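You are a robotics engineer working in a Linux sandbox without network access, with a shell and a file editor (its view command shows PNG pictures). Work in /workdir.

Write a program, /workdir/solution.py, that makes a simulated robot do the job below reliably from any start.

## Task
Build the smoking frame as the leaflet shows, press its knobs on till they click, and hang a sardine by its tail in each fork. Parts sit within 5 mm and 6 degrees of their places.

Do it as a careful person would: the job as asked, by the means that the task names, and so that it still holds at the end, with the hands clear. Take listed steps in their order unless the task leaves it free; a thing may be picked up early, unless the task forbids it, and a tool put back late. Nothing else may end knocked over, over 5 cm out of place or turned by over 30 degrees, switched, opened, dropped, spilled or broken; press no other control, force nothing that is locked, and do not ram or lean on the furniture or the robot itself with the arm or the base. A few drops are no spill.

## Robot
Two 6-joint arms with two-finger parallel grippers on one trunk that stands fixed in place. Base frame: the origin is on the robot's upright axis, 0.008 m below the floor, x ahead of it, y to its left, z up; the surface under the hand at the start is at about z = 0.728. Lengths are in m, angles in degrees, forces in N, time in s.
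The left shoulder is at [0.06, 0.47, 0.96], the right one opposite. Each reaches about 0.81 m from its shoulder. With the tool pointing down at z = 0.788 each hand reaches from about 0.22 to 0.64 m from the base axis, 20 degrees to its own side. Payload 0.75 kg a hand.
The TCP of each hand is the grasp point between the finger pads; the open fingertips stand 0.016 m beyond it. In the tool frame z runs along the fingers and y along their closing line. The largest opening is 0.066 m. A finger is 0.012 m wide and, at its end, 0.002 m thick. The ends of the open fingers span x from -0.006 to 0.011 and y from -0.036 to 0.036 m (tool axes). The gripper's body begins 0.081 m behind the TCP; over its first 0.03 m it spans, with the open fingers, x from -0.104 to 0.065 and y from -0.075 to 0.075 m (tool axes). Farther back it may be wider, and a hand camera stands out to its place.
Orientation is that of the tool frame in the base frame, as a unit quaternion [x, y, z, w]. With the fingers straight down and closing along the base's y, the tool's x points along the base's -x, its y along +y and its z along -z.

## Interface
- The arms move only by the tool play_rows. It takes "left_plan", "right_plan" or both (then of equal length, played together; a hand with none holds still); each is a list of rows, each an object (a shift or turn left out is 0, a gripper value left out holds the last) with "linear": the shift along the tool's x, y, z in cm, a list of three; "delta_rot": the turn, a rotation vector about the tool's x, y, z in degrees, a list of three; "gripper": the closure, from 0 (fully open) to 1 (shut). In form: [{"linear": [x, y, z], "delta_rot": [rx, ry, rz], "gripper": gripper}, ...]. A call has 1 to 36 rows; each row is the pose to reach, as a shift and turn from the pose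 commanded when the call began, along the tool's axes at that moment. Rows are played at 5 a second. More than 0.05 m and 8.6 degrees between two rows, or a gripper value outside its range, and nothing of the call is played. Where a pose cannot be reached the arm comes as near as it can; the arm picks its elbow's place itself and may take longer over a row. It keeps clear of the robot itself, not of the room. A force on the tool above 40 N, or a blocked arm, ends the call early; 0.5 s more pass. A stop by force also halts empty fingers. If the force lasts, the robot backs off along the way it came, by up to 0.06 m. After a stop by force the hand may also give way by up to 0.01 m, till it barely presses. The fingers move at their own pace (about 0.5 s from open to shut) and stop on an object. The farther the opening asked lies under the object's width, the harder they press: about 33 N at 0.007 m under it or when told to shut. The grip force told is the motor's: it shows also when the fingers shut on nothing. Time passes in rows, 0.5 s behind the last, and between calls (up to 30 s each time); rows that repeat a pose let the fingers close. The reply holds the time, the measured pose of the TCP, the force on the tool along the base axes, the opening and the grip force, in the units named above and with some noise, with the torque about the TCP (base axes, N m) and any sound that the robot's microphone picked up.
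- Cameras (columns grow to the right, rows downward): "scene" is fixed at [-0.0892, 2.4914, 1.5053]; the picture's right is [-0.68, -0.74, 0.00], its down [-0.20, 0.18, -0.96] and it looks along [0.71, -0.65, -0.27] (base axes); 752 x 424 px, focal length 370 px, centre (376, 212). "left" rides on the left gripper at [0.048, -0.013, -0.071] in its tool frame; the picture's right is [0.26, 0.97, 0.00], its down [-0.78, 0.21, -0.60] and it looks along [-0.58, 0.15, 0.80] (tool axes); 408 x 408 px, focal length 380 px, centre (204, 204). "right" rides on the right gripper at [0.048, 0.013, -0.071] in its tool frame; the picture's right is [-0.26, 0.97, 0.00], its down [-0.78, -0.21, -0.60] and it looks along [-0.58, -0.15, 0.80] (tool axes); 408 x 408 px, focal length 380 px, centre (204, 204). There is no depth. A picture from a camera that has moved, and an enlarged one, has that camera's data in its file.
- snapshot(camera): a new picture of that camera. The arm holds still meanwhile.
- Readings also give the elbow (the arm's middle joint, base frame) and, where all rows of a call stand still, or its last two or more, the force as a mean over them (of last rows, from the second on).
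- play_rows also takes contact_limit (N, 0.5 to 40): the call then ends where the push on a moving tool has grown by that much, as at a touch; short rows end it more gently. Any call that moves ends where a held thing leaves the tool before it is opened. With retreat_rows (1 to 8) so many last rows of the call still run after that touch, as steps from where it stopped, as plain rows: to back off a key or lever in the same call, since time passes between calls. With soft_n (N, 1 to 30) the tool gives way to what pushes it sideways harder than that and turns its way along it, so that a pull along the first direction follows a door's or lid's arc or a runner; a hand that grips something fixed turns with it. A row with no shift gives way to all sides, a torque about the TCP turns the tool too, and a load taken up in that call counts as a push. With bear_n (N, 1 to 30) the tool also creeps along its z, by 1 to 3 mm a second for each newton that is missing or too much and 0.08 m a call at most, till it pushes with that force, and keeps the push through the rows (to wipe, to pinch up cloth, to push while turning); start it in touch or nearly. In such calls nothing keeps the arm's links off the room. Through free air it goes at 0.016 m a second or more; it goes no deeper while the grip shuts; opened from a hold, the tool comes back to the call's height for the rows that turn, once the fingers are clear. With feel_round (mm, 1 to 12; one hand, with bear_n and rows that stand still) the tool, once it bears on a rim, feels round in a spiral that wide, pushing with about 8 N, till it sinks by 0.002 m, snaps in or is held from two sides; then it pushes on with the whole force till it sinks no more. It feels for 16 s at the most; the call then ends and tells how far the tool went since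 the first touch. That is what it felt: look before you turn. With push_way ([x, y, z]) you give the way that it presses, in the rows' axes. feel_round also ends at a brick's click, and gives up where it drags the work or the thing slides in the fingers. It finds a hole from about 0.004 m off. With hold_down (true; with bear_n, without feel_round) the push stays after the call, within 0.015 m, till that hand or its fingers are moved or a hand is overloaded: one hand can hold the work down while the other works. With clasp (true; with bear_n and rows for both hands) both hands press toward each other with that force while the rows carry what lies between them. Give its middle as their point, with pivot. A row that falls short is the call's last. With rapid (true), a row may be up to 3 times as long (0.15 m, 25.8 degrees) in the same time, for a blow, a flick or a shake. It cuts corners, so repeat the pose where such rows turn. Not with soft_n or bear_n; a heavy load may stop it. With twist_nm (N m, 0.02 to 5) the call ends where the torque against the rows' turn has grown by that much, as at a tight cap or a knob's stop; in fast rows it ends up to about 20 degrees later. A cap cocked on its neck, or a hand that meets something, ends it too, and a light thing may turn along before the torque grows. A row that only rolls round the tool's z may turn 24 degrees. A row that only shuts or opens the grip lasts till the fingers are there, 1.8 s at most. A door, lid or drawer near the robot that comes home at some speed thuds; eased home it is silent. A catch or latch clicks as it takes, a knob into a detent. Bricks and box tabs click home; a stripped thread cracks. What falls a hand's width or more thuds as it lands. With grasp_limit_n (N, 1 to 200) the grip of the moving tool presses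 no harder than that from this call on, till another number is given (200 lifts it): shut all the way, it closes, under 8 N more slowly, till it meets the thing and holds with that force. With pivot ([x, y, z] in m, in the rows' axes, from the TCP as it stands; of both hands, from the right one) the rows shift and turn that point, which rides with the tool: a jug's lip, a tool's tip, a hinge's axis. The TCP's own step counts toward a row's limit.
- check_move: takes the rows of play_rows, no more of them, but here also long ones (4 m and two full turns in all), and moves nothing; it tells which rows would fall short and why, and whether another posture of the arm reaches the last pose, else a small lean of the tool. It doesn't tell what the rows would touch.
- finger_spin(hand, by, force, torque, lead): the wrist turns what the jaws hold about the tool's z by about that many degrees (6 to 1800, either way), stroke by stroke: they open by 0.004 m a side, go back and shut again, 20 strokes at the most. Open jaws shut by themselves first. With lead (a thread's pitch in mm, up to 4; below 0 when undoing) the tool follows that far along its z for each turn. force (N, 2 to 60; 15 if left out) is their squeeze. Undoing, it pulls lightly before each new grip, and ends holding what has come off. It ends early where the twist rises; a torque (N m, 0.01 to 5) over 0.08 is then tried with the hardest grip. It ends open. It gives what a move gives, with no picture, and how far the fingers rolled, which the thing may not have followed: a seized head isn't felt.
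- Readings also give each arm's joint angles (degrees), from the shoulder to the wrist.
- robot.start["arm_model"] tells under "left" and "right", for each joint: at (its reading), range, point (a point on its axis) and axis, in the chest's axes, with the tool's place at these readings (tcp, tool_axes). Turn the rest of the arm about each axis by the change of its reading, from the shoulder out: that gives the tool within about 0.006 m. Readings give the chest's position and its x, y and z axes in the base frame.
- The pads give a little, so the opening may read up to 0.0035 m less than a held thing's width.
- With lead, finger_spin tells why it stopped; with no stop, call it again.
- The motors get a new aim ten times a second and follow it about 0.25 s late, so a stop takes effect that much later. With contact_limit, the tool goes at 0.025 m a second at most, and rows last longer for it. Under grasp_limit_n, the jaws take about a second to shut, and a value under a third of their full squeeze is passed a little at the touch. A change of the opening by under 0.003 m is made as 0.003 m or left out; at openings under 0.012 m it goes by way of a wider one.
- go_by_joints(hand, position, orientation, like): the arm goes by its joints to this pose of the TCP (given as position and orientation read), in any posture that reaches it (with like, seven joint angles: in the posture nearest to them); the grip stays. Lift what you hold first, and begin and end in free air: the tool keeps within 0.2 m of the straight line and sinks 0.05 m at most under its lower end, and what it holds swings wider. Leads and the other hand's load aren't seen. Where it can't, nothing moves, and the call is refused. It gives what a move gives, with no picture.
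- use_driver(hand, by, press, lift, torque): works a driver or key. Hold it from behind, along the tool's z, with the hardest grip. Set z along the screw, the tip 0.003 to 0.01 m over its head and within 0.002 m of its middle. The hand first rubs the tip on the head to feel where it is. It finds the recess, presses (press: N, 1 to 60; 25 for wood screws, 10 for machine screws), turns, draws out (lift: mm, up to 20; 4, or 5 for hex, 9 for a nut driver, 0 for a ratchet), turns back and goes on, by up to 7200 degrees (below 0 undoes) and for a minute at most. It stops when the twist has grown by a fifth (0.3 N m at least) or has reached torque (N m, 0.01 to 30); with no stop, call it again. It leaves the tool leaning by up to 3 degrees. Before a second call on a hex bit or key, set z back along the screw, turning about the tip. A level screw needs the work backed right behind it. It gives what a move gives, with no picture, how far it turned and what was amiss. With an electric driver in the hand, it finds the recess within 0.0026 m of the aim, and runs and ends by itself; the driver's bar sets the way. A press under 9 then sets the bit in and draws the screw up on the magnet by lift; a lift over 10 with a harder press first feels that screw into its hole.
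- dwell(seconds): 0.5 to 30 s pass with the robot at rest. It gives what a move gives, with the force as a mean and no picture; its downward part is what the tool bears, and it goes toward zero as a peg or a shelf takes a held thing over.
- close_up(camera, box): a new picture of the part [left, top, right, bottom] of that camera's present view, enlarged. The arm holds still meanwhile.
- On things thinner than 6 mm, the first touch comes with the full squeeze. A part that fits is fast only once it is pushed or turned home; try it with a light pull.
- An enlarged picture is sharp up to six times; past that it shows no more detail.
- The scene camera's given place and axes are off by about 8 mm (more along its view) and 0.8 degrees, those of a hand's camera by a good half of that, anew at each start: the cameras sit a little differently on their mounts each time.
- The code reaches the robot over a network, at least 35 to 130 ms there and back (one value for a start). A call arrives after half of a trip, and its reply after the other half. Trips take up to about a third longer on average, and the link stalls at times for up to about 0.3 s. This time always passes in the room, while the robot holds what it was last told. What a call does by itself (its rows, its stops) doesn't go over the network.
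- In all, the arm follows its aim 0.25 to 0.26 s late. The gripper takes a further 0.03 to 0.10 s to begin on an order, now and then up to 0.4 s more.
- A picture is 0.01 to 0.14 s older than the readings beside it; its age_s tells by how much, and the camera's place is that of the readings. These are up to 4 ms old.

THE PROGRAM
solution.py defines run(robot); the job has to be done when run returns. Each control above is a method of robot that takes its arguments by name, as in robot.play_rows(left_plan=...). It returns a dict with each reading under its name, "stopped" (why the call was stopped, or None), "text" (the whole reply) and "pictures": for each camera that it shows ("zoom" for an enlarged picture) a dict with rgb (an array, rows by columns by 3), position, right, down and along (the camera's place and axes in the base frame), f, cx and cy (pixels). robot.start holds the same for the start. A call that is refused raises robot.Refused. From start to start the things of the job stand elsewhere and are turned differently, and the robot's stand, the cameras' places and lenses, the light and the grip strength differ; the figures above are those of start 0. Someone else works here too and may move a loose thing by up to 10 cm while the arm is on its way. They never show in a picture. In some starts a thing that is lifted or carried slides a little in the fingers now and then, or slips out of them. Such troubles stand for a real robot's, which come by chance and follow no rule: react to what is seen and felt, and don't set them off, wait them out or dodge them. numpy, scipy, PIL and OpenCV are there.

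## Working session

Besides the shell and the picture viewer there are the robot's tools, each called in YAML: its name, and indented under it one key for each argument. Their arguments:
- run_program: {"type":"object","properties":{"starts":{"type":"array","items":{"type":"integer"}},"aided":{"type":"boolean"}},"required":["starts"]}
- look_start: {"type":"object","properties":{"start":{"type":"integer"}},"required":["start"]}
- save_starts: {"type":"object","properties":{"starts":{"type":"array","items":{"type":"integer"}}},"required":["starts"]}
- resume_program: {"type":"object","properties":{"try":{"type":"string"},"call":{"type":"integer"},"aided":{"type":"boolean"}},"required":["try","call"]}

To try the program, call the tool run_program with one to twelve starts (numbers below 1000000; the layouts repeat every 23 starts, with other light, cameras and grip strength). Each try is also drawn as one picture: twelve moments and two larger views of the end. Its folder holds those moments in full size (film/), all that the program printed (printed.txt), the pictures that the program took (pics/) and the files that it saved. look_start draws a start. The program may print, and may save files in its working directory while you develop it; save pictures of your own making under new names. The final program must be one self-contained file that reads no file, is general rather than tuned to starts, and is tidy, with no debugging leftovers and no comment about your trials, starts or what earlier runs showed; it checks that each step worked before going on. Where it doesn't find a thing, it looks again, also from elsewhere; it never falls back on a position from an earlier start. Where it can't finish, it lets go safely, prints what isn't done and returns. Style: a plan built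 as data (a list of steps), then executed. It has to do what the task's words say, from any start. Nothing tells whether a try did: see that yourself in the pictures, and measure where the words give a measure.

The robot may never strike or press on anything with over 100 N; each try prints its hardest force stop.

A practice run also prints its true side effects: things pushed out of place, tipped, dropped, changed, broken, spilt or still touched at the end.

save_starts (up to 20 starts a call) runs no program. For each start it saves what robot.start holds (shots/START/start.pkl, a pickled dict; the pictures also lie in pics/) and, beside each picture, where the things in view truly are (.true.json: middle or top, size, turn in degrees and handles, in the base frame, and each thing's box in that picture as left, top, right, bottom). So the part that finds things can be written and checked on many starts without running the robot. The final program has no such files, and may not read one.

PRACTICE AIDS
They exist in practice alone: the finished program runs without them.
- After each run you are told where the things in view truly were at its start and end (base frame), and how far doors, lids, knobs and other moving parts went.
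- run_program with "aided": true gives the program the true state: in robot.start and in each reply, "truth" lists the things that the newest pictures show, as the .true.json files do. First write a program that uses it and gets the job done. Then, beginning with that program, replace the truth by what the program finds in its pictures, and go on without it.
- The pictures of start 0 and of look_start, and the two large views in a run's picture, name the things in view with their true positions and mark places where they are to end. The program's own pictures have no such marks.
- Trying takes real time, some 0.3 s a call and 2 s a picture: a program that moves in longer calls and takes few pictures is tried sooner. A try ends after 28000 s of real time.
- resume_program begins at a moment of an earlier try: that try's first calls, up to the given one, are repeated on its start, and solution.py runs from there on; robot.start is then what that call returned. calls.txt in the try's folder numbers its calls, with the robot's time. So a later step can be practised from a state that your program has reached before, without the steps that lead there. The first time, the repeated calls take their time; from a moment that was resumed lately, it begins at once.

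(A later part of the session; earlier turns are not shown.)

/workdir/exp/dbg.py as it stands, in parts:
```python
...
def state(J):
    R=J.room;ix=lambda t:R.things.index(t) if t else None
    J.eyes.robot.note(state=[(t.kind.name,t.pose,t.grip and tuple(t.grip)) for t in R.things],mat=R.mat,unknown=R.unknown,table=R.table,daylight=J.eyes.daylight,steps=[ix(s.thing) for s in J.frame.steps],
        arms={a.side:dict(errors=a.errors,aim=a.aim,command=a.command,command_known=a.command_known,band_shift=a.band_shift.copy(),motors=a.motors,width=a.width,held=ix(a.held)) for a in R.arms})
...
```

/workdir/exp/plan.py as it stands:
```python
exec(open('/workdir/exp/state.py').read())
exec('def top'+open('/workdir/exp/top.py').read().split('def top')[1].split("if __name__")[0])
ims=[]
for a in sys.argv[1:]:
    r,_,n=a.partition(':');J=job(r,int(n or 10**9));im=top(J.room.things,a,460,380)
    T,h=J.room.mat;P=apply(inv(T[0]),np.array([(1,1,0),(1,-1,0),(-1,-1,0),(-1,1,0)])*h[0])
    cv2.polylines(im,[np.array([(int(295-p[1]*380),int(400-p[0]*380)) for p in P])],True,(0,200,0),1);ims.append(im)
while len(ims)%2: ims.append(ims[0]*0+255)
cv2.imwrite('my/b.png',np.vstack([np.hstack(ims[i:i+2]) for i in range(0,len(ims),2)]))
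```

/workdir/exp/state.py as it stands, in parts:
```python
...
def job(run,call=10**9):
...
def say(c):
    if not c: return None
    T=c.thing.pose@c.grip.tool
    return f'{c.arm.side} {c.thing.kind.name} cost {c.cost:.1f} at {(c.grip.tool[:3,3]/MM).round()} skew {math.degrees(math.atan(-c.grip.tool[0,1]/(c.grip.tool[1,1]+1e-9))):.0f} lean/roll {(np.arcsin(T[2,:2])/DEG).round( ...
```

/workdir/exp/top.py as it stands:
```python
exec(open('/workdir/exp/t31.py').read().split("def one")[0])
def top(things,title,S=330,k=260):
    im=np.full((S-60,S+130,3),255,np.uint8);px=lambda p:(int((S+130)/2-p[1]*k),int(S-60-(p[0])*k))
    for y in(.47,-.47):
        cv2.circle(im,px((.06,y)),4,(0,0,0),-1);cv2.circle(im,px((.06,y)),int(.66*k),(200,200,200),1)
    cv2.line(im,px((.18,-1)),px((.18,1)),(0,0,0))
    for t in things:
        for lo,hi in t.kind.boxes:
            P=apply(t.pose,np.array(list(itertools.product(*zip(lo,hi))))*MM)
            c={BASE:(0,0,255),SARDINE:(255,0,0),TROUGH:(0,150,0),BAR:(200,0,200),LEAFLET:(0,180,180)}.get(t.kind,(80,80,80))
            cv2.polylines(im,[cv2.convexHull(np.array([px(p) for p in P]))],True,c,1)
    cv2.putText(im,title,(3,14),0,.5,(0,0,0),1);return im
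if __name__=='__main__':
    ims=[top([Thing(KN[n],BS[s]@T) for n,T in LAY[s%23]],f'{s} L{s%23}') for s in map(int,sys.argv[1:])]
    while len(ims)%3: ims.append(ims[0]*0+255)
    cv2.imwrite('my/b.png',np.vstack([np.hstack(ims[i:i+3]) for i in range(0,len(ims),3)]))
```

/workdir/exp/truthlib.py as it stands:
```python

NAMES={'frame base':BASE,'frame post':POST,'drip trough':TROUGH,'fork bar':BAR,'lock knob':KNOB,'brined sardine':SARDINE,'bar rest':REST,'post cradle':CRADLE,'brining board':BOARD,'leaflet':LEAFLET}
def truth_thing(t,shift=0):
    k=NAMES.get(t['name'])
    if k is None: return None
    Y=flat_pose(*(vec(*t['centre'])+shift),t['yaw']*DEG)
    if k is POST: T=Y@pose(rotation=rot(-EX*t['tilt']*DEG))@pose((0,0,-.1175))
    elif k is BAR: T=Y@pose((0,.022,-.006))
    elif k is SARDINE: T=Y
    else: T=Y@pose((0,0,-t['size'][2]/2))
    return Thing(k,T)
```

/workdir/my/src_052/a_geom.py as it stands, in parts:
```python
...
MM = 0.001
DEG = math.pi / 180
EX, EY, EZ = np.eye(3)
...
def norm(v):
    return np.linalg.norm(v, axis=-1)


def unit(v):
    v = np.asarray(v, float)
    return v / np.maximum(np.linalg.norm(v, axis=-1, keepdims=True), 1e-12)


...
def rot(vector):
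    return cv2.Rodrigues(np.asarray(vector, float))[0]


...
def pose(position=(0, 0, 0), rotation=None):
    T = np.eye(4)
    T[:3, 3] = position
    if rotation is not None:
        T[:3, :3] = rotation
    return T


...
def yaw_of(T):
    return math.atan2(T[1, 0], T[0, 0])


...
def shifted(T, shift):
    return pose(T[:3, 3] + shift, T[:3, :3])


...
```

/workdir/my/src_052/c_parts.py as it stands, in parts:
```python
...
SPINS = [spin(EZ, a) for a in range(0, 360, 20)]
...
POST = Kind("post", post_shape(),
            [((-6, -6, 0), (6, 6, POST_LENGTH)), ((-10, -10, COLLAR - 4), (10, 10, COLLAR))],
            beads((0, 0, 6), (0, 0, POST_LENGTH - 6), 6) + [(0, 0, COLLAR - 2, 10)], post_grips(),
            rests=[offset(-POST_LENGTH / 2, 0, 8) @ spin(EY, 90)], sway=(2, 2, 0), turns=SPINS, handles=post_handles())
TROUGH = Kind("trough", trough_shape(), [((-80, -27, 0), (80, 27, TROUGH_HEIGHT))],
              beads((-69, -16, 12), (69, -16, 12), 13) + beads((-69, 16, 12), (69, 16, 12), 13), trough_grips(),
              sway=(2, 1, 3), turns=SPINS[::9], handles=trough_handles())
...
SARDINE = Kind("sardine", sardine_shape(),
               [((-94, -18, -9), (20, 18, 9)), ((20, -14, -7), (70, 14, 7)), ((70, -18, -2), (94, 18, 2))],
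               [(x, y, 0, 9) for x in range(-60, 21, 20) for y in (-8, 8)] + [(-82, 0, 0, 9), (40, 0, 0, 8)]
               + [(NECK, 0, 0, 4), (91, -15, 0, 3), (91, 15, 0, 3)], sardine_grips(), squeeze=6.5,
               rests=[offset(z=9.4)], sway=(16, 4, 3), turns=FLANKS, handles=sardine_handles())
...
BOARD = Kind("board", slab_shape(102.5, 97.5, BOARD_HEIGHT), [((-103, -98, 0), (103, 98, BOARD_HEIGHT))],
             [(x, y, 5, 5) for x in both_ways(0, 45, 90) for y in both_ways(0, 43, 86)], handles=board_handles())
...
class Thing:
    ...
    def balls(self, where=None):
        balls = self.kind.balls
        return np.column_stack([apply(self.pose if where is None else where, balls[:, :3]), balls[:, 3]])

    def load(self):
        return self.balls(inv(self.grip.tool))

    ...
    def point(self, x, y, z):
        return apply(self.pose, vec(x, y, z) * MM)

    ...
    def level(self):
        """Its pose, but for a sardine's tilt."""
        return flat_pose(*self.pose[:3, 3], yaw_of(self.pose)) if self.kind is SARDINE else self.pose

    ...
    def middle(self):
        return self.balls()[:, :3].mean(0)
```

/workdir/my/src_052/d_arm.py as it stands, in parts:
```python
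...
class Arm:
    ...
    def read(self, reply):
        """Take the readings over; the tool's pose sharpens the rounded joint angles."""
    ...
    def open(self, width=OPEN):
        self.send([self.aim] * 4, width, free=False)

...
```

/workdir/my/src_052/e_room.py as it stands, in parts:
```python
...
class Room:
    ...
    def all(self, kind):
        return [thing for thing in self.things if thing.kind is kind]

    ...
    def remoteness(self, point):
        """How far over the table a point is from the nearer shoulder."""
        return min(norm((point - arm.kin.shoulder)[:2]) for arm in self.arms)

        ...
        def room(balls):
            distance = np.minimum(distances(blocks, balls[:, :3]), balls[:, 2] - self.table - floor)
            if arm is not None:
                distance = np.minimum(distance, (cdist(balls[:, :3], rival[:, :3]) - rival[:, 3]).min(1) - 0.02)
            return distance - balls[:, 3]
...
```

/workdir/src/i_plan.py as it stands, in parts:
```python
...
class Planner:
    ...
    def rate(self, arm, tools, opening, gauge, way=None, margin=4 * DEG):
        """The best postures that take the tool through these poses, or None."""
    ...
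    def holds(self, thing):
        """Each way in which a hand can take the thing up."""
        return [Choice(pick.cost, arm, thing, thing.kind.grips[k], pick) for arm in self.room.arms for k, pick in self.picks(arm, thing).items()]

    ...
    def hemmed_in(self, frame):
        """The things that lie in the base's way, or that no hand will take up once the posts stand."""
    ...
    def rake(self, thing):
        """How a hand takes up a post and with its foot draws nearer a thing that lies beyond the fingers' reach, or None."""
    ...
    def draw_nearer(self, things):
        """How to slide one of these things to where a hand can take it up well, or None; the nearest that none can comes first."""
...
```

```bash
cd /workdir && cat src/e_room.py
```

```text
# ---------------------------------------------------------------------------
# The room: what the arms have to keep clear of, and ways through it
# ---------------------------------------------------------------------------

def gripper_balls():
    """Balls (x, y, z, radius, share of the opening) that cover the gripper in the tool's frame."""
    balls = []
    for side in (1, -1):
        for xs, y, z, r in (((-1, 3, 7.4), 0.8, 15, 1.1), ((-1.5, 7), 2.5, 10, 2.1), ((-3, 7), 4.8, 2, 3.5),
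                            ((-6, 8), 7.8, -9, 5.5), ((-9, 8), 12.5, -25, 8.5), ((-15, 12), 16, -42, 11),
                            ((-19, 0, 18), 18, -58, 12), ((-10, 8), 18, -76, 13)):
            balls += [(x, side * y, z, r, side * 500) for x in xs]
    balls += [(x, y, -100, 20, 0) for x in (-15, 12) for y in (-58, -29, 0, 29, 58)]
    balls += [(-84, y, z, 22, 0) for y in (-8, 8) for z in (-105, -130)]
    balls += [(-50, 0, -135, 25, 0), (0, 0, -140, 38, 0), (0, 0, -195, 42, 0), (54, -13, -80, 15, 0), (54, 13, -80, 15, 0)]
    return np.array(balls, float) * MM


def block(T, low, high):
    """An obstacle: a box given by two corners (mm) in the frame T."""
    low, high = vec(*low) * MM, vec(*high) * MM
    return inv(T @ pose((low + high) / 2)), np.abs(high - low) / 2


def distances(blocks, points):
    """How far each point is from the nearest of the blocks; below zero inside one."""
    frames, halves = blocks
    x, y, z = (np.abs(frames[:, k, :3] @ points.T + frames[:, k, 3:]) - halves[:, k, None] for k in range(3))
    outside = np.maximum(x, 0) ** 2 + np.maximum(y, 0) ** 2 + np.maximum(z, 0) ** 2
    return np.sqrt(outside.min(0)) + np.minimum(np.maximum(np.maximum(x, y), z).min(0), 0)


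def bundle(blocks):
    return [np.array(part) for part in zip(*blocks)]


class Room:
    GRIPPER = gripper_balls()
    TRUNK_FRONT, TRUNK_TOP = 0.185, 0.838
    TRUNK = [block(pose((TRUNK_FRONT, 0, TRUNK_TOP)), (-580, -620, -63), (0, 620, 0)),
             block(np.eye(4), (-300, -90, 833), (-90, 90, 1600))]
    CLUTTER = 0.03   # a thing of this height may lie anywhere

    def __init__(self, arms):
        self.arms = arms
        self.table = 0.722
        self.things, self.mat = [], None
        self.unknown = self.unseen(-2000, 2000)
        self.rng = np.random.default_rng(0)

    def unseen(self, right, left, near=0):
        """Obstacles that stand for an unknown part of the table (mm): low things in front and tall ones behind."""
        return [block(pose(self.table * EZ), (max(x, near), right, 0), (2000, left, height)) for x, height in ((0, 80), (590, 280))]

    def all(self, kind):
        return [thing for thing in self.things if thing.kind is kind]

    def other(self, arm):
        return next(a for a in self.arms if a is not arm)

    def remoteness(self, point):
        """How far over the table a point is from the nearer shoulder."""
        return min(norm((point - arm.kin.shoulder)[:2]) for arm in self.arms)

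    def holder(self):
        return next((arm for arm in self.arms if arm.held), None)

    def hand_balls(self, tool, width):
        centres = self.GRIPPER[:, :3] + np.outer(self.GRIPPER[:, 4], EY) * width
        return np.column_stack([apply(tool, centres), self.GRIPPER[:, 3]])

    def headroom(self, tool, width):
        """How far the hand is above the mat and the boards."""
        balls = self.hand_balls(tool, width)
        boards = bundle(self.unknown + [b for board in self.all(BOARD) for b in board.blocks()])
        over = distances(boards, balls[:, :3] * (1, 1, 0) + (self.table + 5 * MM) * EZ) < balls[:, 3] + 2 * MM
        return (balls[:, 2] - balls[:, 3] - self.table - BOARD_HEIGHT * MM * over).min()

    def balls(self, arm, q, width, load=None):
        tool, points, _ = arm.kin.chain(q)
        links = np.vstack([np.linspace(points[1], points[2], 7)[2:], np.linspace(points[2], points[3], 9)[1:]])
        balls = [self.hand_balls(tool, width), np.column_stack([links, np.full(len(links), 0.042)])]
        if load is not None:
            balls.append(np.column_stack([apply(tool, load[:, :3]), load[:, 3]]))
        return np.vstack(balls)

    def blocks(self, without):
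        return bundle(self.TRUNK + self.unknown + [b for t in self.things if t not in without for b in t.blocks()])

    def gauge(self, arm=None, without=(), floor=0.0):
        """A function that tells how much room each of some balls has; with an arm, the other arm counts."""
        blocks = self.blocks(without)
        if arm is not None:
            other = self.other(arm)
            rival = np.vstack([self.balls(other, q, other.width) for q in [other.q] + other.bound_for])

        def room(balls):
            distance = np.minimum(distances(blocks, balls[:, :3]), balls[:, 2] - self.table - floor)
            if arm is not None:
                distance = np.minimum(distance, (cdist(balls[:, :3], rival[:, :3]) - rival[:, 3]).min(1) - 0.02)
            return distance - balls[:, 3]
        return room


class Route:
    """The search for postures that lead an arm, with what it holds, through free air to a goal."""

    MARGIN = 0.03
    BACKMOST = -45 * DEG                  # how far a shoulder may lean back
    STRAIGHTEST = 40 * DEG                # how far an elbow may stretch
    SWING = vec(1, 1, 1, 0.5, 0.5, 0.4)   # how much each joint moves the hand

    def __init__(self, room, arm, goal):
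        self.room, self.arm, self.rng = room, arm, room.rng
        self.gauge = room.gauge(arm, [arm.held], Room.CLUTTER)
        self.load = arm.held.load() if arm.held else np.zeros((0, 4))
        self.start, self.goal = arm.q, goal
        self.ends = [(q, self.clearance(q) - 2 * MM) for q in (self.start, goal)]
        self.daring = None

    def clearance(self, q):
        balls = self.room.balls(self.arm, q, self.arm.width if self.arm.held else Arm.OPEN, self.load)
        links, load = np.split(balls[len(Room.GRIPPER):], [len(balls) - len(Room.GRIPPER) - len(self.load)])
        return min(self.gauge(balls).min(), cdist(links[:, :3], load[:, :3]).min(initial=1) - 0.05)

    def risks(self, q):
        """What would make a slip of the load worse: its height, and that together with its nearness to the mat's edge."""
        middle = apply(self.arm.kin.forward(q), self.load[:, :3].mean(0))
        return middle[2] + vec(0, 2 * max(distances(self.room.mat, middle[None])[0], -0.28))

    def free(self, a, b):
        """Whether the way between two postures has room; near a tight end, it only has to lead out."""
        steps = np.linspace(b, a, 2 + int(np.abs((b - a) * self.SWING).max() / DEG))
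        return all(self.clearance(q) >= min([self.MARGIN] + [has + 0.04 * np.abs(q - end).max() for end, has in self.ends])
                   and (self.daring is None or all(self.risks(q) < self.daring)) for q in [b, *self.rng.permutation(steps[1:])])

    def allows(self, q):
        return (q is not None and self.arm.kin.slack(q) > 5 * DEG and abs(q[4]) > 15 * DEG
                and q[1] > self.BACKMOST and q[2] > self.STRAIGHTEST)

    def escapes(self, q):
        """Postures above and behind this one."""
        T, kin = self.arm.kin.forward(q), self.arm.kin
        inward = unit((kin.shoulder - T[:3, 3]) * (1, 1, 0))
        return [kin.nearest(shifted(T, by * way), q) for by in (0.05, 0.1, 0.2) for way in (EZ, EZ + inward, -T[:3, 2])]

    def find(self):
        """A way that keeps a load as low and as far over the table as may be, or None."""
        for leeway in (0.04, 0.1, 0.2) if self.arm.held else ():
            self.daring = np.maximum(self.risks(self.start), self.risks(self.goal)) + leeway
            if way := self.search():
                return way
        self.daring = None
        return self.search()

    def search(self):
        """Grow a tree of ways from each end till two meet; None if they don't."""
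        if self.free(self.start, self.goal):
            return [self.goal]
        trees = [[self.start]], [[self.goal]]
        first = [q for pair in zip(self.escapes(self.start), self.escapes(self.goal)) for q in pair]
        for k in range(2500):
            tree, facing = trees[k % 2], trees[1 - k % 2]
            q = first[k] if k < len(first) else (
                tree[self.rng.integers(len(tree))][-1] + self.rng.normal(size=6) * self.rng.uniform(2, 20) * DEG / self.SWING)
            if not self.allows(q):
                continue
            near, far = (min(ways, key=lambda way: norm((way[-1] - q) * self.SWING)) for ways in (tree, facing))
            if self.free(near[-1], q):
                tree.append(near + [q])
                if self.free(far[-1], q):
                    way = near + [q] + far[::-1]
                    return self.shortened(way[::-1] if k % 2 else way)
                if len(tree) > 150:
                    break
        return None

    def shortened(self, way):
        if len(way) == 1:
            return []
        k = next(k for k in range(len(way) - 1, 0, -1) if k == 1 or self.free(way[0], way[k]))
        return [way[k]] + self.shortened(way[k:])
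```

```bash
cd /workdir && grep -v "^ *\(lag\|press\|haul\)" runs/060_start4022/out.txt | cut -c1-200 | head -60; python3 exp/plan.py 060_start4022:200 060_start4022 2>&1 | tail -3
```

```text
[0.4 0.4 0.6 0.9 0.3 1.1 0.4 0.6 0.9 0.9 0.5 0.9 0.5 0.4 0.5 0.7 0.2 0.4 0.5 0.3 0.5 0.3 0.3 0.2] [0.6239 0.2697 0.7259] -100.87369150234008
  sweep 19 124
    board 0.97 0.0 [0.607  0.6664 0.7287]
    board 0.94 0.0 [ 0.5184 -0.1013  0.7281]
    board 0.44 0.6 [0.5189 0.6928 0.7289]
    fork bar 0.8 0.0 [0.3971 0.293  0.7465]
    fork bar 0.62 0.85 [0.3909 0.2353 0.7467]
    fork bar 0.61 0.85 [0.4034 0.3507 0.7464]
    trough 0.85 0.0 [0.4763 0.1933 0.7366]
    trough 0.83 0.0 [0.4896 0.3759 0.7379]
    trough 0.56 0.0 [0.5819 0.6968 0.7278]
    cradle 0.65 0.0 [0.4003 0.6274 0.7278]
    cradle 0.63 0.0 [ 0.3495 -0.0404  0.7275]
    cradle 0.63 1.0 [ 0.3498 -0.0413  0.7275]
    sardine 0.78 0.0 [ 0.4531 -0.092   0.7451]
    sardine 0.77 0.0 [0.5436 0.6873 0.745 ]
    sardine 0.75 0.0 [ 0.5179 -0.1034  0.7449]
    sardine 0.75 0.0 [0.6073 0.6686 0.7451]
    sardine 0.7 0.0 [ 0.7761 -0.0354  0.7363]
    sardine 0.63 0.0 [0.7388 0.7137 0.739 ]
    sardine 0.35 0.13 [ 0.4828 -0.0855  0.7452]
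    post 0.69 0.1 [ 0.3525 -0.0569  0.7433]
    post 0.68 0.1 [0.4046 0.6437 0.7433]
    post 0.48 0.9 [0.3974 0.6101 0.7432]
    post 0.47 0.0 [0.513  0.6726 0.7375]
    post 0.41 0.29 [0.8127 0.4424 0.7367]
    post 0.39 0.9 [ 0.3479 -0.0237  0.743 ]
    knob 0.88 0.0 [0.4573 0.0591 0.7412]
    knob 0.86 0.0 [0.4736 0.5213 0.7418]
the clearing of the posts' surroundings try 0.5 call 124
the post at -190 mm along the frame try 0.5 call 124
    fit 127 post [ 1.1 -1.9 -0.8 -0.  -0.  -0.1] 0.76
    settle 0 0.53
    settle 1 0.42
    shut 11.2
  put -190.0 left (np.float64(0.4), array([  2.,  54.,  97.,   2., -61.,  -1.])) call 132
    fit 145 anchor [-0.4 -0.  -1.7  0.  -0.  -0.2] 0.78
    fit 145 post [ 8.2  1.2  0.8  0.  -0.2 -0.1] 0.84
  hover off 10.4 0.5
    fit 153 anchor [-0.5  0.2 -0.7  0.  -0.  -0. ] 0.79
    fit 153 post [ 0.3 -0.2 -0.3 -0.  -0.1  0.1] 0.79
  hover off 3.0 0.4
    settle 0 0.53
    fit 166 anchor [ 0.  -0.8  0.5  0.  -0.  -0.1] 0.67
    fit 166 post [-0.1  0.5 -0.1  0.  -0.1 -0.2] 0.83
  end off 0.9 [0.1 0.3 0.2]
    fit 177 anchor [ 0.8 -0.3  1.7  0.  -0.  -0.1] 0.77
    fit 177 post [-0.4  0.2 -0.2 -0.  -0.2 -0. ] 0.8
  sits [-0.4  0.2 -0.2 -0.  -0.2 -0. ]
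the post at +190 mm along the frame try 0.5 call 177
    fit 186 post [ 0.1  0.4 -0.  -0.   0.  -0.2] 0.81
    settle 1 0.77
    settle 0 0.64
    shut 11.2
  put 190.0 left (np.float64(0.3), array([ 33.,  55.,  84., -11., -50.,   7.])) call 191
    fit 201 anchor [-1.2  4.2 -1.6 -0.  -0.   0.2] 0.75
    fit 201 post [ 0.9  0.9 -0.8  0.  -0.   0. ] 0.56
  hover off 4.8 0.6
    settle 1 0.77
    fit 214 anchor [ 0.4  0.7  0.7 -0.  -0.   0.1] 0.74
```

```bash
cd /workdir && cat > exp/t100.py <<'E'
exec(open('/workdir/exp/state.py').read())
J=job('060_start4022',124);P=J.planner;R=J.room
th=P.hemmed_in(J.frame)
print([(t.kind.name,t.middle.round(3),round(R.remoteness(t.middle),3)) for t in th])
for t in R.all(SARDINE):
    print(t.middle.round(3), round(R.remoteness(t.middle),3), round(yaw_of(t.pose)/DEG),[say(h) for h in sorted(P.holds(t),key=lambda h:h.cost)[:3]])
t=max(R.all(SARDINE),key=lambda t:R.remoteness(t.middle))
print(t.pose.round(2))
print(say(P.draw_nearer([t])));print(say(P.rake(t)))
E
python3 exp/t100.py 2>&1 | tail -20; grep -n "the sardine at +29" runs/060_start4022/out.txt | head -5; grep -n "slide" runs/060_start4022/out.txt
```

```text
[('sardine', array([ 0.776, -0.035,  0.736]), np.float64(0.838)), ('sardine', array([0.739, 0.714, 0.739]), np.float64(0.721))]
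[ 0.453 -0.092  0.745] 0.546 -97 ['right sardine cost 0.4 at [-21.   0.  11.] skew 0 lean/roll [-11.   1.] q [ 43.  52.  67.   9.  54. -45.]', 'right sardine cost 0.5 at [-19.   0.  11.] skew 0 lean/roll [-21.   1.] q [ 40.  48.  77.  21.  42. -57.]', 'right sardine cost 0.8 at [-22.   0.  10.] skew 0 lean/roll [-1.  1.] q [ 45.  58.  54.   1.  68. -38.]']
[0.544 0.687 0.745] 0.53 76 ['left sardine cost 0.3 at [-18.   0.  10.] skew -0 lean/roll [ 1. -0.] q [-23.  49.  73.   0.  59.  53.]', 'left sardine cost 0.3 at [-19.   0.  11.] skew -0 lean/roll [-9. -0.] q [-19.  46.  80. -11.  50.  64.]', 'left sardine cost 0.5 at [-16.   0.  10.] skew -0 lean/roll [11. -0.] q [-26.  54.  64.   8.  70.  47.]']
[ 0.518 -0.103  0.745] 0.587 -102 ['right sardine cost 0.8 at [-19.   0.  11.] skew 0 lean/roll [-21.   1.] q [ 35.  56.  61.  18.  50. -53.]', 'right sardine cost 0.9 at [-17.   0.  10.] skew 0 lean/roll [-31.   1.] q [ 33.  53.  71.  34.  40. -68.]', 'right sardine cost 1.2 at [-14.   0.   9.] skew -0 lean/roll [21. -1.] q [ 35.  55.  62.  19.  49. 127.]']
[0.607 0.669 0.745] 0.582 71 ['left sardine cost 0.6 at [-19.   0.  11.] skew -0 lean/roll [-9.  0.] q [-16.  56.  60.  -9.  60.  60.]', 'left sardine cost 0.7 at [-21.   0.  11.] skew -0 lean/roll [-19.   0.] q [-12.  53.  68. -22.  52.  71.]', 'left sardine cost 0.9 at [-26.   0.   9.] skew 0 lean/roll [19. -0.] q [ -12.   52.   69.  -22.   51. -108.]']
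[ 0.776 -0.035  0.736] 0.838 53 []
[0.739 0.714 0.739] 0.721 76 []
[[ 0.6  -0.8   0.05  0.78]
 [ 0.8   0.6  -0.   -0.04]
 [-0.03  0.04  1.    0.74]
 [ 0.    0.    0.    1.  ]]
None
None
359:the sardine at +29 mm along the frame try 0.5 call 845
360:the sardine at +29 mm along the frame: no hand can bring it
361:the sardine at +29 mm along the frame try 1.5 call 845
362:the sardine at +29 mm along the frame: no hand can bring it
363:the sardine at +29 mm along the frame try 2.5 call 845
304:  slide PUSH left sardine 5.7 [-24.  -8.  31.] [-17.  68.  44.  -5.  23.   6.] call 729
319:  slide left sardine 3.1 [-67.   1.  18.] [-30.7649   1.446 ] [-13.  56.  63. -29.  39.  56.] call 761
```

View /workdir/my/b.png

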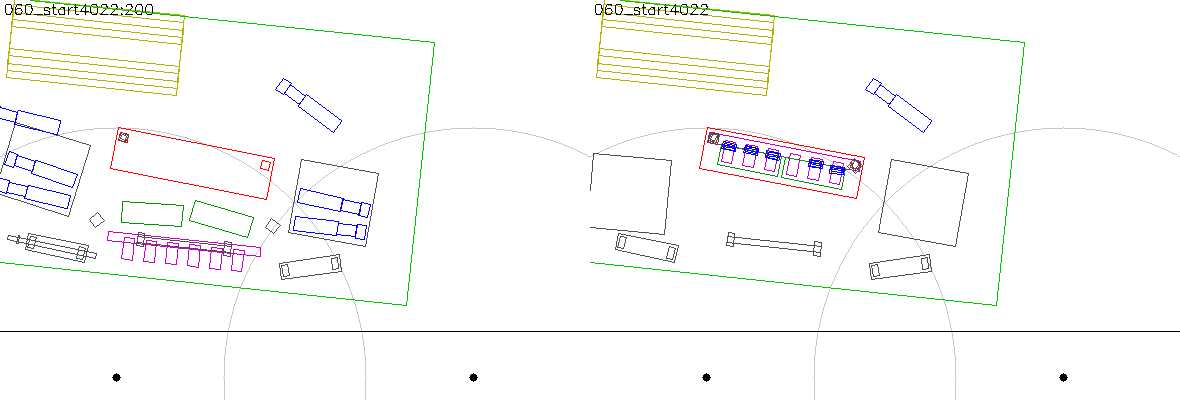

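```bash
cd /workdir && cat exp/truthlib.py | head -60; cat exp/t31.py; grep -n "def post_grips" -A22 src/c_parts.py; grep -n "^POST\b" -B2 -A10 src/c_parts.py
```

```text
NAMES={'frame base':BASE,'frame post':POST,'drip trough':TROUGH,'fork bar':BAR,'lock knob':KNOB,'brined sardine':SARDINE,'bar rest':REST,'post cradle':CRADLE,'brining board':BOARD,'leaflet':LEAFLET}
def truth_thing(t,shift=0):
    k=NAMES.get(t['name'])
    if k is None: return None
    Y=flat_pose(*(vec(*t['centre'])+shift),t['yaw']*DEG)
    if k is POST: T=Y@pose(rotation=rot(-EX*t['tilt']*DEG))@pose((0,0,-.1175))
    elif k is BAR: T=Y@pose((0,.022,-.006))
    elif k is SARDINE: T=Y
    else: T=Y@pose((0,0,-t['size'][2]/2))
    return Thing(k,T)
import os; os.environ['OMP_NUM_THREADS']='1';os.environ['OPENBLAS_NUM_THREADS']='1'
import sys; sys.path.insert(0,'/workdir')
from off import *
exec(open('exp/truthlib.py').read())
LAY,BS=pickle.load(open('my/lay.pkl','rb'));KN={k.name:k for k in NAMES.values()}
log,pics=load('016');NEW=pickle.load(open('my/lay2.pkl','rb'))
def world(s):
    L=Lookout(Fake(log,pics));B=BS[s];R=L.room;R.table=B[2,3];R.unknown=[]
    R.things=[Thing(KN[n],B@T) for n,T in LAY[s%23] if n!='leaflet']
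    b=[t.middle for t in R.all(BOARD)];bar=R.all(BAR)[0];M=flat_pose(*bar.pose[:2,3],R.table,yaw_of(bar.pose)+math.pi/2)
    R.mat=bundle([block(M,(-100,-600,-999),(600,600,999))])
    if s%23 in NEW:
        R.things=[Thing(KN[n],B@T) for n,T in NEW[s%23][0]];M,h=NEW[s%23][1];R.mat=bundle([(inv(B@M),h)])
    R.unknown=R.unseen(-2000,2000,1100)
    F=Frame();F.base=R.all(BASE)[0]
    return L,F,Planner(R)
class Dry(Job):
    def __init__(J,L,F,P): J.eyes,J.frame,J.planner,J.room=L,F,P,L.room;J.out='';J.c=None;J.trace=[]
    def slide(J,c,parts):
        T=c.thing.pose@c.grip.tool;ch=T@c.pick.way[-1]@inv(T);ch[2,3]=0
        for p in parts: p.pose=ch@p.pose
        J.out+='D' if parts[0].kind is BASE else 'd';J.trace.append([Thing(t.kind,t.pose) for t in J.room.things])
    def take(J,c): J.c=c
    def set_down(J,arm,o):
        arm.held.pose=o.way;J.out+='a' if o is not J.errand.pick else 'X';arm.held=None;J.trace.append([Thing(t.kind,t.pose) for t in J.room.things])
    def rake(J,t):
        c=J.planner.rake(t)
        if c: sh=(c.put.way[2]-c.put.way[1])[:3,3];t.pose=shifted(t.pose,sh-0.02*unit(sh));J.out+='R';J.trace.append([Thing(t.kind,t.pose) for t in J.room.things])
        return bool(c)
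    def draw(J,c):
        if c.grip.width: return J.slide(c,[c.thing])
        T=c.thing.pose@c.grip.tool;c.thing.pose=shifted(c.thing.pose,(apply(T@c.pick.way[-1],FINGERTIP)-apply(T,FINGERTIP))*(1,1,0));J.out+='h' 
def one(s,keep=None):
    L,F,P=world(s);R=L.room;out=[];t0=time.time();J=Dry(L,F,P)
    st=F.steps[0]
    while not st.done:
        st.tries+=.5;J.c=None;J.clear(st)
        if J.c: J.c.arm.held=J.c.thing;J.c.thing.grip=J.c.grip;J.errand=J.c
    out.append(J.out or '.')
    for st in [s for s in F.steps if s.kind]:
        st.tries=1
        J.out='';J.c=None;things=[t for t in R.all(st.kind) if t not in F.whole()]
        try:
            for k in range(9):
                if not J.c: J.fetch(st)
            if not J.c: raise Trouble()
            c=J.c;th=c.thing;p=c.put
            out.append(J.out+(f'{c.arm.side[0]}{c.cost:.0f}' if p else 'rel'))
        except Trouble:
            if not things: out.append('---');continue
            th=things[0];pk=any(P.picks(a,t) for a in R.arms for t in things);pt=any(f(g) for f in[P.putting(a,st) for a in R.arms] for g in st.kind.grips)
            out.append(J.out+('REL' if pk and pt else 'PUT' if pk else 'PIK' if pt else 'NON'))
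        st.thing=th;th.pose=st.seat(th)
    if keep is not None: keep+=J.trace
    B=F.base.pose
    return f'{s:3d} L{s%23:<2d} {BS[s][0,3]:.2f} {BS[s][1,3]:+.2f} {yaw_of(BS[s])/DEG:4.0f} '+' '.join(out)+(f' -> {B[0,3]:.2f} {B[1,3]:.2f} {yaw_of(B)/DEG:.0f}' if 'D' in ''.join(out) else '')+f' {time.time()-t0:.0f}s'
UNIQ=list({(s%23,round(BS[s][0,3]/.02),round(BS[s][1,3]/.02)):s for s in sorted(BS,reverse=True) if BS[s] is not None}.values())
if __name__=='__main__':
    import multiprocessing as mp
    ss=[int(a) for a in sys.argv[1:]] or sorted(UNIQ,key=lambda s:(s%23,s))
    with mp.Pool(2) as p:
        for r in p.imap(one,ss): print(r,flush=True)
134:def post_grips():
135-    """About the middle; the shallow ones suit a post that lies on the mat, or a hand that has to lean across it."""
136-    return ([grip for T in SPINS for z, cost in ((120, 0), (145, 1), (90, 1.5))
137-             for grip in grips((0, 0, z), -T[:3, 0], T[:3, 1], 12, 7, both_ways(0, 15, 30, 42), room=7, cost=cost)]
138-            + [grip for T in (spin(EZ, 180 + lean) for lean in both_ways(0, 15, 30, 35, 40)) for z in (120, 95)
139-               for grip in grips((0, 0, z), -T[:3, 0], T[:3, 1], 12, 4.2, both_ways(0, 15, 30, 42), room=4.5, cost=3 + abs(T[1, 0]))])
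140-
141-
142-def knob_grips():
143-    return [grip for T in SPINS[:9] for z, leans in ((24, (0, 15, 30, 40, 50, 70, 90)), (19, (125,)))
144-            for grip in grips((0, 0, z), -EZ, T[:3, 1], 28, 10, both_ways(*leans), room=8)]
145-
146-
147-def trough_grips():
148-    """Across the middle or, if nothing else is within reach, by an end's wall."""
149-    return ([grip for x in both_ways(0, 20, 40)
150-             for grip in grips((x, 0, 18), -EZ, EY, 54, 6, both_ways(0, 15, 30, 40, 48), cost=(x / 20) ** 2)]
151-            + [grip for x, y in itertools.product(both_ways(79.4), both_ways(0, 8))
152-               for grip in grips((x, y, 18), -EZ, EX, 1.2, 6, both_ways(35, 42, 50), cost=MAKESHIFT + abs(y) / 4)])
153-
154-
155-def bar_grips():
156-    """Across the bar's middle, or across the two prongs of a fork next to it; the higher ones serve when it lies on the mat."""
239-            [(x, y, PLATE_TOP, 0) for x in (-210, 210) for y in (-55, 55)] + [(0, 0, PLATE_TOP, 0)]
240-            + [(x, SOCKET_Y, SOCKET_TOP - 11, 11) for x in both_ways(SOCKET_X)], handles=base_handles())
241:POST = Kind("post", post_shape(),
242-            [((-6, -6, 0), (6, 6, POST_LENGTH)), ((-10, -10, COLLAR - 4), (10, 10, COLLAR))],
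243-            beads((0, 0, 6), (0, 0, POST_LENGTH - 6), 6) + [(0, 0, COLLAR - 2, 10)], post_grips(),
244-            rests=[offset(-POST_LENGTH / 2, 0, 8) @ spin(EY, 90)], sway=(2, 2, 0), turns=SPINS, handles=post_handles())
245-TROUGH = Kind("trough", trough_shape(), [((-80, -27, 0), (80, 27, TROUGH_HEIGHT))],
246-              beads((-69, -16, 12), (69, -16, 12), 13) + beads((-69, 16, 12), (69, 16, 12), 13), trough_grips(),
247-              sway=(2, 1, 3), turns=SPINS[::9], handles=trough_handles())
248-BAR = Kind("fork bar", bar_shape(),
249-           [((-202, -12, 0), (202, 12, BAR_HEIGHT))] + [((x - 14, -56, 2), (x + 14, 0, 11)) for x in FORKS],
250-           beads((-194, 0, 5), (194, 0, 5), 8) + [(x + d, -50, 8, 6) for x in FORKS for d in (-10, 10)], bar_grips(),
251-           sway=(5, 1, 2), rolls=both_ways(0, 7, 14))
```

```bash
cd /workdir && cat > exp/t101.py <<'E'
import json,glob,math,os
rows=[]
for d in glob.glob('shots/*'):
    s=int(d.split('/')[1]);seen={}
    for f in glob.glob(d+'/**/*.true.json',recursive=True):
        j=json.load(open(f));j=j if isinstance(j,list) else j.get('things',j)
        for t in j:
            if t['name'] in('brined sardine','drip trough','lock knob','frame post'): seen[(t['name'],tuple(round(c,2) for c in t['centre']))]=t
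    for t in seen.values():
        x,y,z=t['centre'];r=min(math.hypot(x-.06,y-.47),math.hypot(x-.06,y+.47))
        rows.append((r,s,s%23,t['name'],round(x,3),round(y,3),t['yaw']))
print(len(glob.glob('shots/*')))
for r in sorted(rows,reverse=True)[:30]: print('%.3f'%r[0],*r[1:])
E
python3 exp/t101.py 2>&1 | tail -40; sed -n 1,75p src/d_arm.py
```

```text
127
0.842 26 3 brined sardine 0.766 0.012 -75.0
0.833 57 11 drip trough 0.774 -0.041 84.0
0.795 126 11 brined sardine 0.738 0.054 -133.0
0.795 80 11 brined sardine 0.738 0.055 -133.0
0.760 81 12 brined sardine 0.747 -0.145 -133.0
0.755 57 11 brined sardine 0.794 -0.295 -133.0
0.742 105 13 brined sardine 0.672 -0.051 -151.0
0.740 59 13 brined sardine 0.691 0.083 -102.0
0.734 75 6 brined sardine 0.775 -0.634 -14.0
0.731 10 10 brined sardine 0.79 -0.508 -144.0
0.730 109 17 brined sardine 0.704 -0.126 -27.0
0.730 17 17 brined sardine 0.704 -0.127 -27.0
0.727 0 0 brined sardine 0.708 -0.14 -165.0
0.724 126 11 brined sardine 0.616 -0.007 -72.0
0.724 80 11 brined sardine 0.616 -0.007 -72.0
0.720 44 21 brined sardine 0.677 -0.099 -14.0
0.718 1605 18 brined sardine 0.624 -0.025 129.0
0.718 64 18 brined sardine 0.624 -0.025 129.0
0.718 41 18 brined sardine 0.624 -0.025 129.0
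0.718 18 18 brined sardine 0.624 -0.025 129.0
0.716 85 16 brined sardine 0.772 -0.397 79.0
0.716 62 16 brined sardine 0.772 -0.397 79.0
0.716 16 16 brined sardine 0.772 -0.397 79.0
0.713 26 3 brined sardine 0.624 -0.034 104.0
0.712 88 19 brined sardine 0.733 -0.237 -124.0
0.711 98 6 brined sardine 0.766 -0.384 -14.0
0.711 52 6 brined sardine 0.766 -0.384 -14.0
0.711 29 6 brined sardine 0.766 -0.384 -14.0
0.711 6 6 brined sardine 0.766 -0.384 -14.0
0.711 47 1 brined sardine 0.75 -0.642 -11.0


# ---------------------------------------------------------------------------
# One arm: its readings, its calibration and moves that allow for soft joints
# ---------------------------------------------------------------------------

class Trouble(Exception):
    """A step did not work; it may be tried again."""


class Stopped(Trouble):
    """A move ended early."""


class Missing(Trouble):
    """The whole table was searched in vain."""


class Lost(Trouble):
    """A thing is not where it was expected."""

    def __init__(self, thing):
        super().__init__(f"the {thing.kind.name} is not to be seen where it was expected")
        self.thing = thing


class Arm:
    """Poses and postures here are true ones; only the rows sent are in the motors' terms."""

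    OPEN = 0.066
    STRETCHED = vec(0, 70, 40, 0, 20, 0) * DEG
    STIFFNESS = vec(43, 265, 227, 78, 37, 10)   # of each joint, N m a radian
    # The arm's unknown errors, each with the size to be expected of it.
    DOUBT = np.r_[
        [4 * MM] * 3, [0.5 * DEG] * 3,        # 0: the camera's shift and turn on its mount
        vec(2, 1.5, 1.5, 4, 3, 4) * DEG,      # 6: the joints' offsets
        vec(0.05, 0.05, 0.2, 0.2) * DEG,      # 12: how the four loaded joints give under a torque
        [4 * MM] * 3, [0.4 * DEG] * 2,        # 16: the shoulder's shift and lean
        [1 * MM] * 3]                         # 21: the links' lengths and sideways offset

    def __init__(self, robot, side):
        start = robot.start
        model = start["arm_model"][side]
        self.robot, self.side = robot, side
        self.kin = self.nominal = Kinematics(model, vec(*start["chest position"]))
        self.motors = np.array(model["at"])[Kinematics.JOINTS] * DEG
        self.stated_mount = inv(self.nominal.forward(self.motors)) @ self.stated_camera(start["pictures"][side])
        self.errors = np.zeros(len(self.DOUBT))
        self.read(start)
        self.band_shift = np.zeros((2, 6))
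        self.aim = self.motors + self.band(self.motors).mean(0)
        self.command = self.nominal.forward(self.aim)
        self.command_known = False
        self.held, self.bound_for, self.way_out = None, [], []
        self.sounds = collections.Counter()
        self.lens = self.develop(start["pictures"][side])

    @staticmethod
    def stated_camera(data):
        u, _, v = np.linalg.svd(np.column_stack([data["right"], data["down"], data["along"]]))
        return pose(data["position"], u @ v)

    def call(self, control, **arguments):
        """Use one of the robot's controls, and take note of what was heard meanwhile."""
        reply = getattr(self.robot, control)(**arguments)
        self.sounds.update(re.findall("[a-z]+", " ".join(re.findall("heard: (.*)", reply["text"]))))
        return reply

    def read(self, reply):
        """Take the readings over; the tool's pose sharpens the rounded joint angles."""
        q = np.array(reply[self.side + "_joint angles"])[Kinematics.JOINTS] * DEG
        T, J = self.nominal.forward(q), self.nominal.jacobian(q)
        turn = rotvec(Rotation.from_quat(reply[self.side + "_orientation"]).as_matrix() @ T[:3, :3].T)
        miss = np.r_[reply[self.side + "_position"] - T[:3, 3], turn, np.zeros(6)]
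        weight = 1 / np.r_[[0.12 * MM] * 3, [0.07 * DEG] * 3, [0.03 * DEG] * 6]
```

```bash
cd /workdir && cat > exp/t100.py <<'E'
exec(open('/workdir/exp/state.py').read())
J=job('060_start4022',124);P=J.planner;R=room=J.room
thing=max(R.all(SARDINE),key=lambda t:R.remoteness(t.middle))
self=P
beneath = [board for board in room.all(BOARD) if any(map(board.covers, thing.balls()[:, :3]))]
shifts = self.shifts(thing, beneath, 0.12) + self.shifts(thing, room.all(BOARD) + room.all(SARDINE), 0.04)
shifts = [shift for shift in shifts if thing.kind is TROUGH or abs(unit(shift) @ thing.level[:3, 1]) > 0.69]
for s in sorted(shifts,key=lambda shift: room.remoteness(thing.middle + shift))[:8]: print(s.round(3),round(room.remoteness(thing.middle+s),3))
shift = min([0 * EZ] + shifts, key=lambda shift: room.remoteness(thing.middle + shift))
start = thing.point(-20, 0, 0) - 0.05 * unit(shift)
start[2], shift = room.table + 12 * MM, shift + 0.02 * unit(shift)
print(start,shift,[norm((start-a.kin.shoulder)[:2]) for a in R.arms])
for post in room.all(POST):
    gauge, free = room.gauge(without=[post]), room.gauge(without=[post, thing])
    holds = {(hold.arm, *hold.grip.tool[2].round(3)): hold for hold in sorted(self.holds(post), key=lambda hold: -hold.cost)}
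    print(post.middle,len(holds))
    for hold in holds.values():
        arm=hold.arm;out=[]
        for lean in (25,35,45,55,62):
            best=0
            for turn in SPINS:
                for r in np.arange(max(best+.01,.7),1.0,.01):
                    st=arm.kin.shoulder*(1,1,0)+r*unit((start-arm.kin.shoulder)*(1,1,0))+start[2]*EZ
                    hinge = unit(np.cross(st - arm.kin.shoulder, EZ))
                    tool = pose(st, rot(hinge * lean * DEG)) @ turn @ hold.grip.tool
                    if self.rate(arm,[shifted(tool,.06*EZ),tool],hold.grip.width,lambda b:b[:,2]-R.table-b[:,3]): best=r
                    elif r>best+.03: break
            out.append(round(float(best),2))
        print(arm.side,round(hold.grip.tool[2,3]/MM),round(math.degrees(math.asin(hold.grip.tool[2,2]))),round(hold.grip.tool[2,0]),round(hold.cost,1),out)
E
time python3 exp/t100.py 2>&1 | tail -100 | awk 'NR<12 || /\[0\.[89]|, 0\.9/' | head -60
```

```text
left 143 30 -1 1.9 [0.0, 0.0, 0.0, 0.0, 0.0]
right 95 -15 -1 2.3 [0.71, 0.0, 0.0, 0.0, 0.0]
left 141 42 -1 3.5 [0.0, 0.0, 0.0, 0.0, 0.0]
left 112 42 1 2.9 [0.0, 0.0, 0.0, 0.0, 0.0]
right 120 -15 1 0.3 [0.7, 0.0, 0.0, 0.0, 0.0]
right 92 -30 1 2.4 [0.71, 0.0, 0.0, 0.0, 0.0]
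left 88 30 -1 2.5 [0.0, 0.0, 0.0, 0.0, 0.0]
left 85 15 1 2.6 [0.0, 0.0, 0.0, 0.0, 0.0]
left 87 0 1 3.4 [0.0, 0.0, 0.0, 0.0, 0.0]
left 83 30 1 2.9 [0.0, 0.0, 0.0, 0.0, 0.0]
right 118 30 -1 3.3 [0.0, 0.0, 0.0, 0.0, 0.0]
right 152 -30 -1 1.9 [0.83, 0.82, 0.78, 0.74, 0.74]
right 124 -42 1 1.5 [0.8, 0.82, 0.78, 0.75, 0.75]
right 147 -30 1 1.9 [0.82, 0.81, 0.76, 0.73, 0.73]
right 128 -42 -1 1.3 [0.8, 0.82, 0.8, 0.76, 0.76]
right 122 -30 1 0.9 [0.8, 0.74, 0.71, 0.7, 0.71]
right 127 -30 -1 0.9 [0.8, 0.79, 0.74, 0.7, 0.71]
left 128 -30 -1 3.6 [0.81, 0.79, 0.74, 0.7, 0.71]
left 124 -30 1 4.2 [0.8, 0.76, 0.71, 0.7, 0.71]
left 126 -42 1 4.8 [0.82, 0.82, 0.78, 0.75, 0.75]
left 130 -42 -1 4.1 [0.82, 0.82, 0.8, 0.76, 0.76]
left 105 -42 -1 4.1 [0.8, 0.79, 0.76, 0.73, 0.73]
left 149 -42 1 2.9 [0.83, 0.84, 0.82, 0.78, 0.78]
left 153 -42 -1 3.2 [0.83, 0.85, 0.83, 0.79, 0.78]
left 124 -42 1 1.8 [0.81, 0.82, 0.78, 0.75, 0.75]
left 147 -30 1 2.3 [0.83, 0.81, 0.75, 0.73, 0.73]
left 122 -30 1 1.2 [0.8, 0.76, 0.71, 0.7, 0.71]
left 152 -30 -1 1.6 [0.83, 0.82, 0.78, 0.73, 0.74]
left 128 -42 -1 1.1 [0.81, 0.82, 0.8, 0.76, 0.76]
left 127 -30 -1 0.6 [0.8, 0.79, 0.74, 0.7, 0.71]
real	0m4.805s
user	0m4.712s
sys	0m0.079s
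```

```bash
cd /workdir && python3 exp/t100.py 2>&1 | head -11; sed -n 1,40p src/c_parts.py; sed -n 112,133p src/c_parts.py; sed -n 252,275p src/c_parts.py
```

```text
[-0.09  0.    0.  ] 0.763
[-0.055  0.095  0.   ] 0.778
[-0.07  0.    0.  ] 0.779
[-0.085  0.031  0.   ] 0.785
[-0.069  0.058  0.   ] 0.787
[-0.05  0.    0.  ] 0.796
[-0.045  0.078  0.   ] 0.796
[-0.066  0.024  0.   ] 0.796
[ 0.814 -0.052  0.738] [-0.11  0.    0.  ] [np.float64(0.9172208189051914), np.float64(0.862772484599153)]
[ 0.352 -0.057  0.743] 89
left 110 42 1 5.8 [0.0, 0.0, 0.0, 0.0, 0.0]


# ---------------------------------------------------------------------------
# The kinds of things and the ways to grip them, in millimetres
# ---------------------------------------------------------------------------

SOCKET_X, SOCKET_Y, SOCKET_TOP, PLATE_TOP = 190.0, 32.0, 36.6, 7.0
SEAT_X, SEAT_Y = 86.0, -10.5
POST_LENGTH, COLLAR, BAR_HEIGHT, KNOB_HEIGHT, TROUGH_HEIGHT, BOARD_HEIGHT = 235.0, 210.0, 8.0, 31.0, 24.0, 10.0
REST_HEIGHT = 14.0
FORKS = (-145, -87, -29, 29, 87, 145)
NECK, FLATNESS = 63.4, 0.53
GIRTH = [(-93.5, 2), (-88, 6.7), (-78, 11.3), (-62, 15.1), (-44, 17.3), (-26, 17.7), (-8, 17.1),
         (12, 14.8), (32, 10.9), (48, 7.2), (NECK, 3.4)]
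SPINS = [spin(EZ, a) for a in range(0, 360, 20)]
FLANKS = [np.eye(4), spin(EX, 180)]
CORNERS = ((1, 1), (-1, 1), (-1, -1), (1, -1))


def rounded(half_x, half_y, radius, z):
    return [(x * (half_x - radius) + radius * math.cos(a), y * (half_y - radius) + radius * math.sin(a), z)
            for k, (x, y) in enumerate(CORNERS) for a in (k + np.linspace(0, 1, 5)) * math.pi / 2]


def base_shape():
    """Origin under the plate's middle; x runs along it and the sockets stand on the +y side."""
    s = Shape()
    s.box((-209.4, -54.4, 0), (209.4, 54.4, PLATE_TOP))
    s.path([(x * 209.4, y * 54.4, PLATE_TOP) for x, y in CORNERS], closed=True)
    for side in (1, -1):
        s.turned([(11, PLATE_TOP), (11, SOCKET_TOP), (7.4, SOCKET_TOP)], range(3), at=(side * SOCKET_X, SOCKET_Y))
        rim = [[(side * SEAT_X + x * half_x, SEAT_Y + y * half_y, PLATE_TOP + rise) for x, y in CORNERS]
               for half_x, half_y, rise in ((82, 29.2, 0), (83.8, 30.8, 6), (83.8, 30.8, 0))]
        for loop in rim:
            s.path(loop, closed=True)
        for k in range(4):
            s.solid([loop[j] for loop in rim for j in (k - 1, k)])
    return s


                      ((-104, -26, -150), (-55, 26, -84)), ((25, -28, -100), (66, 28, -66)),
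                      ((-58, -40, -230), (40, 40, -118))):
        s.box(low, high)
    return s


Grip = collections.namedtuple("Grip", "tool width opening cost")
MAKESHIFT = 25   # the cost of a grip that only serves to fetch a thing nearer


def grips(point, way, across, width, depth, leans, room=10, cost=0.0):
    """Grips on a point from a way that leans about the closing line; the tips pass it by depth."""
    return [Grip(pose(vec(*point) * MM, axes_zy(rot(across * lean * DEG) @ way, across * flip))
                 @ pose(vec(-2.5, 0, depth - 16) * MM),
                 width * MM, min(width + 2 * room, 66) * MM, cost + (lean / 45) ** 2)
            for lean in leans for flip in (1, -1)]


def both_ways(*values):
    return sorted({sign * value for value in values for sign in (1, -1)})


KNOB = Kind("knob", knob_shape(), [((-14, -14, 0), (14, 14, KNOB_HEIGHT))],
            [(0, 0, 12, 14), (0, 0, 20, 15)], knob_grips(),
            rests=[np.eye(4), offset(-15, 0, 12) @ spin(EY, 84.6), offset(z=KNOB_HEIGHT) @ spin(EY, 180)],
            sway=(3, 1, 0), turns=SPINS)
SARDINE = Kind("sardine", sardine_shape(),
               [((-94, -18, -9), (20, 18, 9)), ((20, -14, -7), (70, 14, 7)), ((70, -18, -2), (94, 18, 2))],
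               [(x, y, 0, 9) for x in range(-60, 21, 20) for y in (-8, 8)] + [(-82, 0, 0, 9), (40, 0, 0, 8)]
               + [(NECK, 0, 0, 4), (91, -15, 0, 3), (91, 15, 0, 3)], sardine_grips(), squeeze=6.5,
               rests=[offset(z=9.4)], sway=(16, 4, 3), turns=FLANKS, handles=sardine_handles())
CRADLE = Kind("cradle", slab_shape(80, 22, 4),
              [((-80, -22, 0), (80, 22, 4))] + [((x - 8, -15, 0), (x + 8, 15, 18)) for x in (-66, 66)],
              [(x, y, 2, 2) for x in range(-70, 71, 20) for y in (-15, 15)])
REST = Kind("bar rest", Shape(), [((-124, -8, 0), (124, 8, 5))] + [((x - 9, -18, 0), (x + 9, 18, REST_HEIGHT)) for x in (-115, 115)])
BOARD = Kind("board", slab_shape(102.5, 97.5, BOARD_HEIGHT), [((-103, -98, 0), (103, 98, BOARD_HEIGHT))],
             [(x, y, 5, 5) for x in both_ways(0, 45, 90) for y in both_ways(0, 43, 86)], handles=board_handles())
LEAFLET = Kind("leaflet", Shape(), [((-225, 0.35 * z - 106, z), (225, 106 - 0.35 * z, z + 55)) for z in range(0, 270, 55)])

HAND = hand_shape()
FINGERTIP = vec(8.2, 0, 16) * MM   # its corner on the camera's side
FINGERS = {side: finger_shape(side) for side in (1, -1)}
FINGER_INSIDE = [(6.8, 0.3, 14.5), (-1, 0, 14.5), (3, 0, 14.5), (-4.5, 1.2, 4), (-10, 2.7, -11), (10, 4.5, 6), (13, 11.5, -9)]
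FINGER_OUTSIDE = [(7.5, -1, 18), (-2.8, -1, 17), (3, -1, 17.5), (-7.8, 0.5, 4), (-13.3, 2, -11), (12, 7.5, 6), (15, 14.5, -9)]
```

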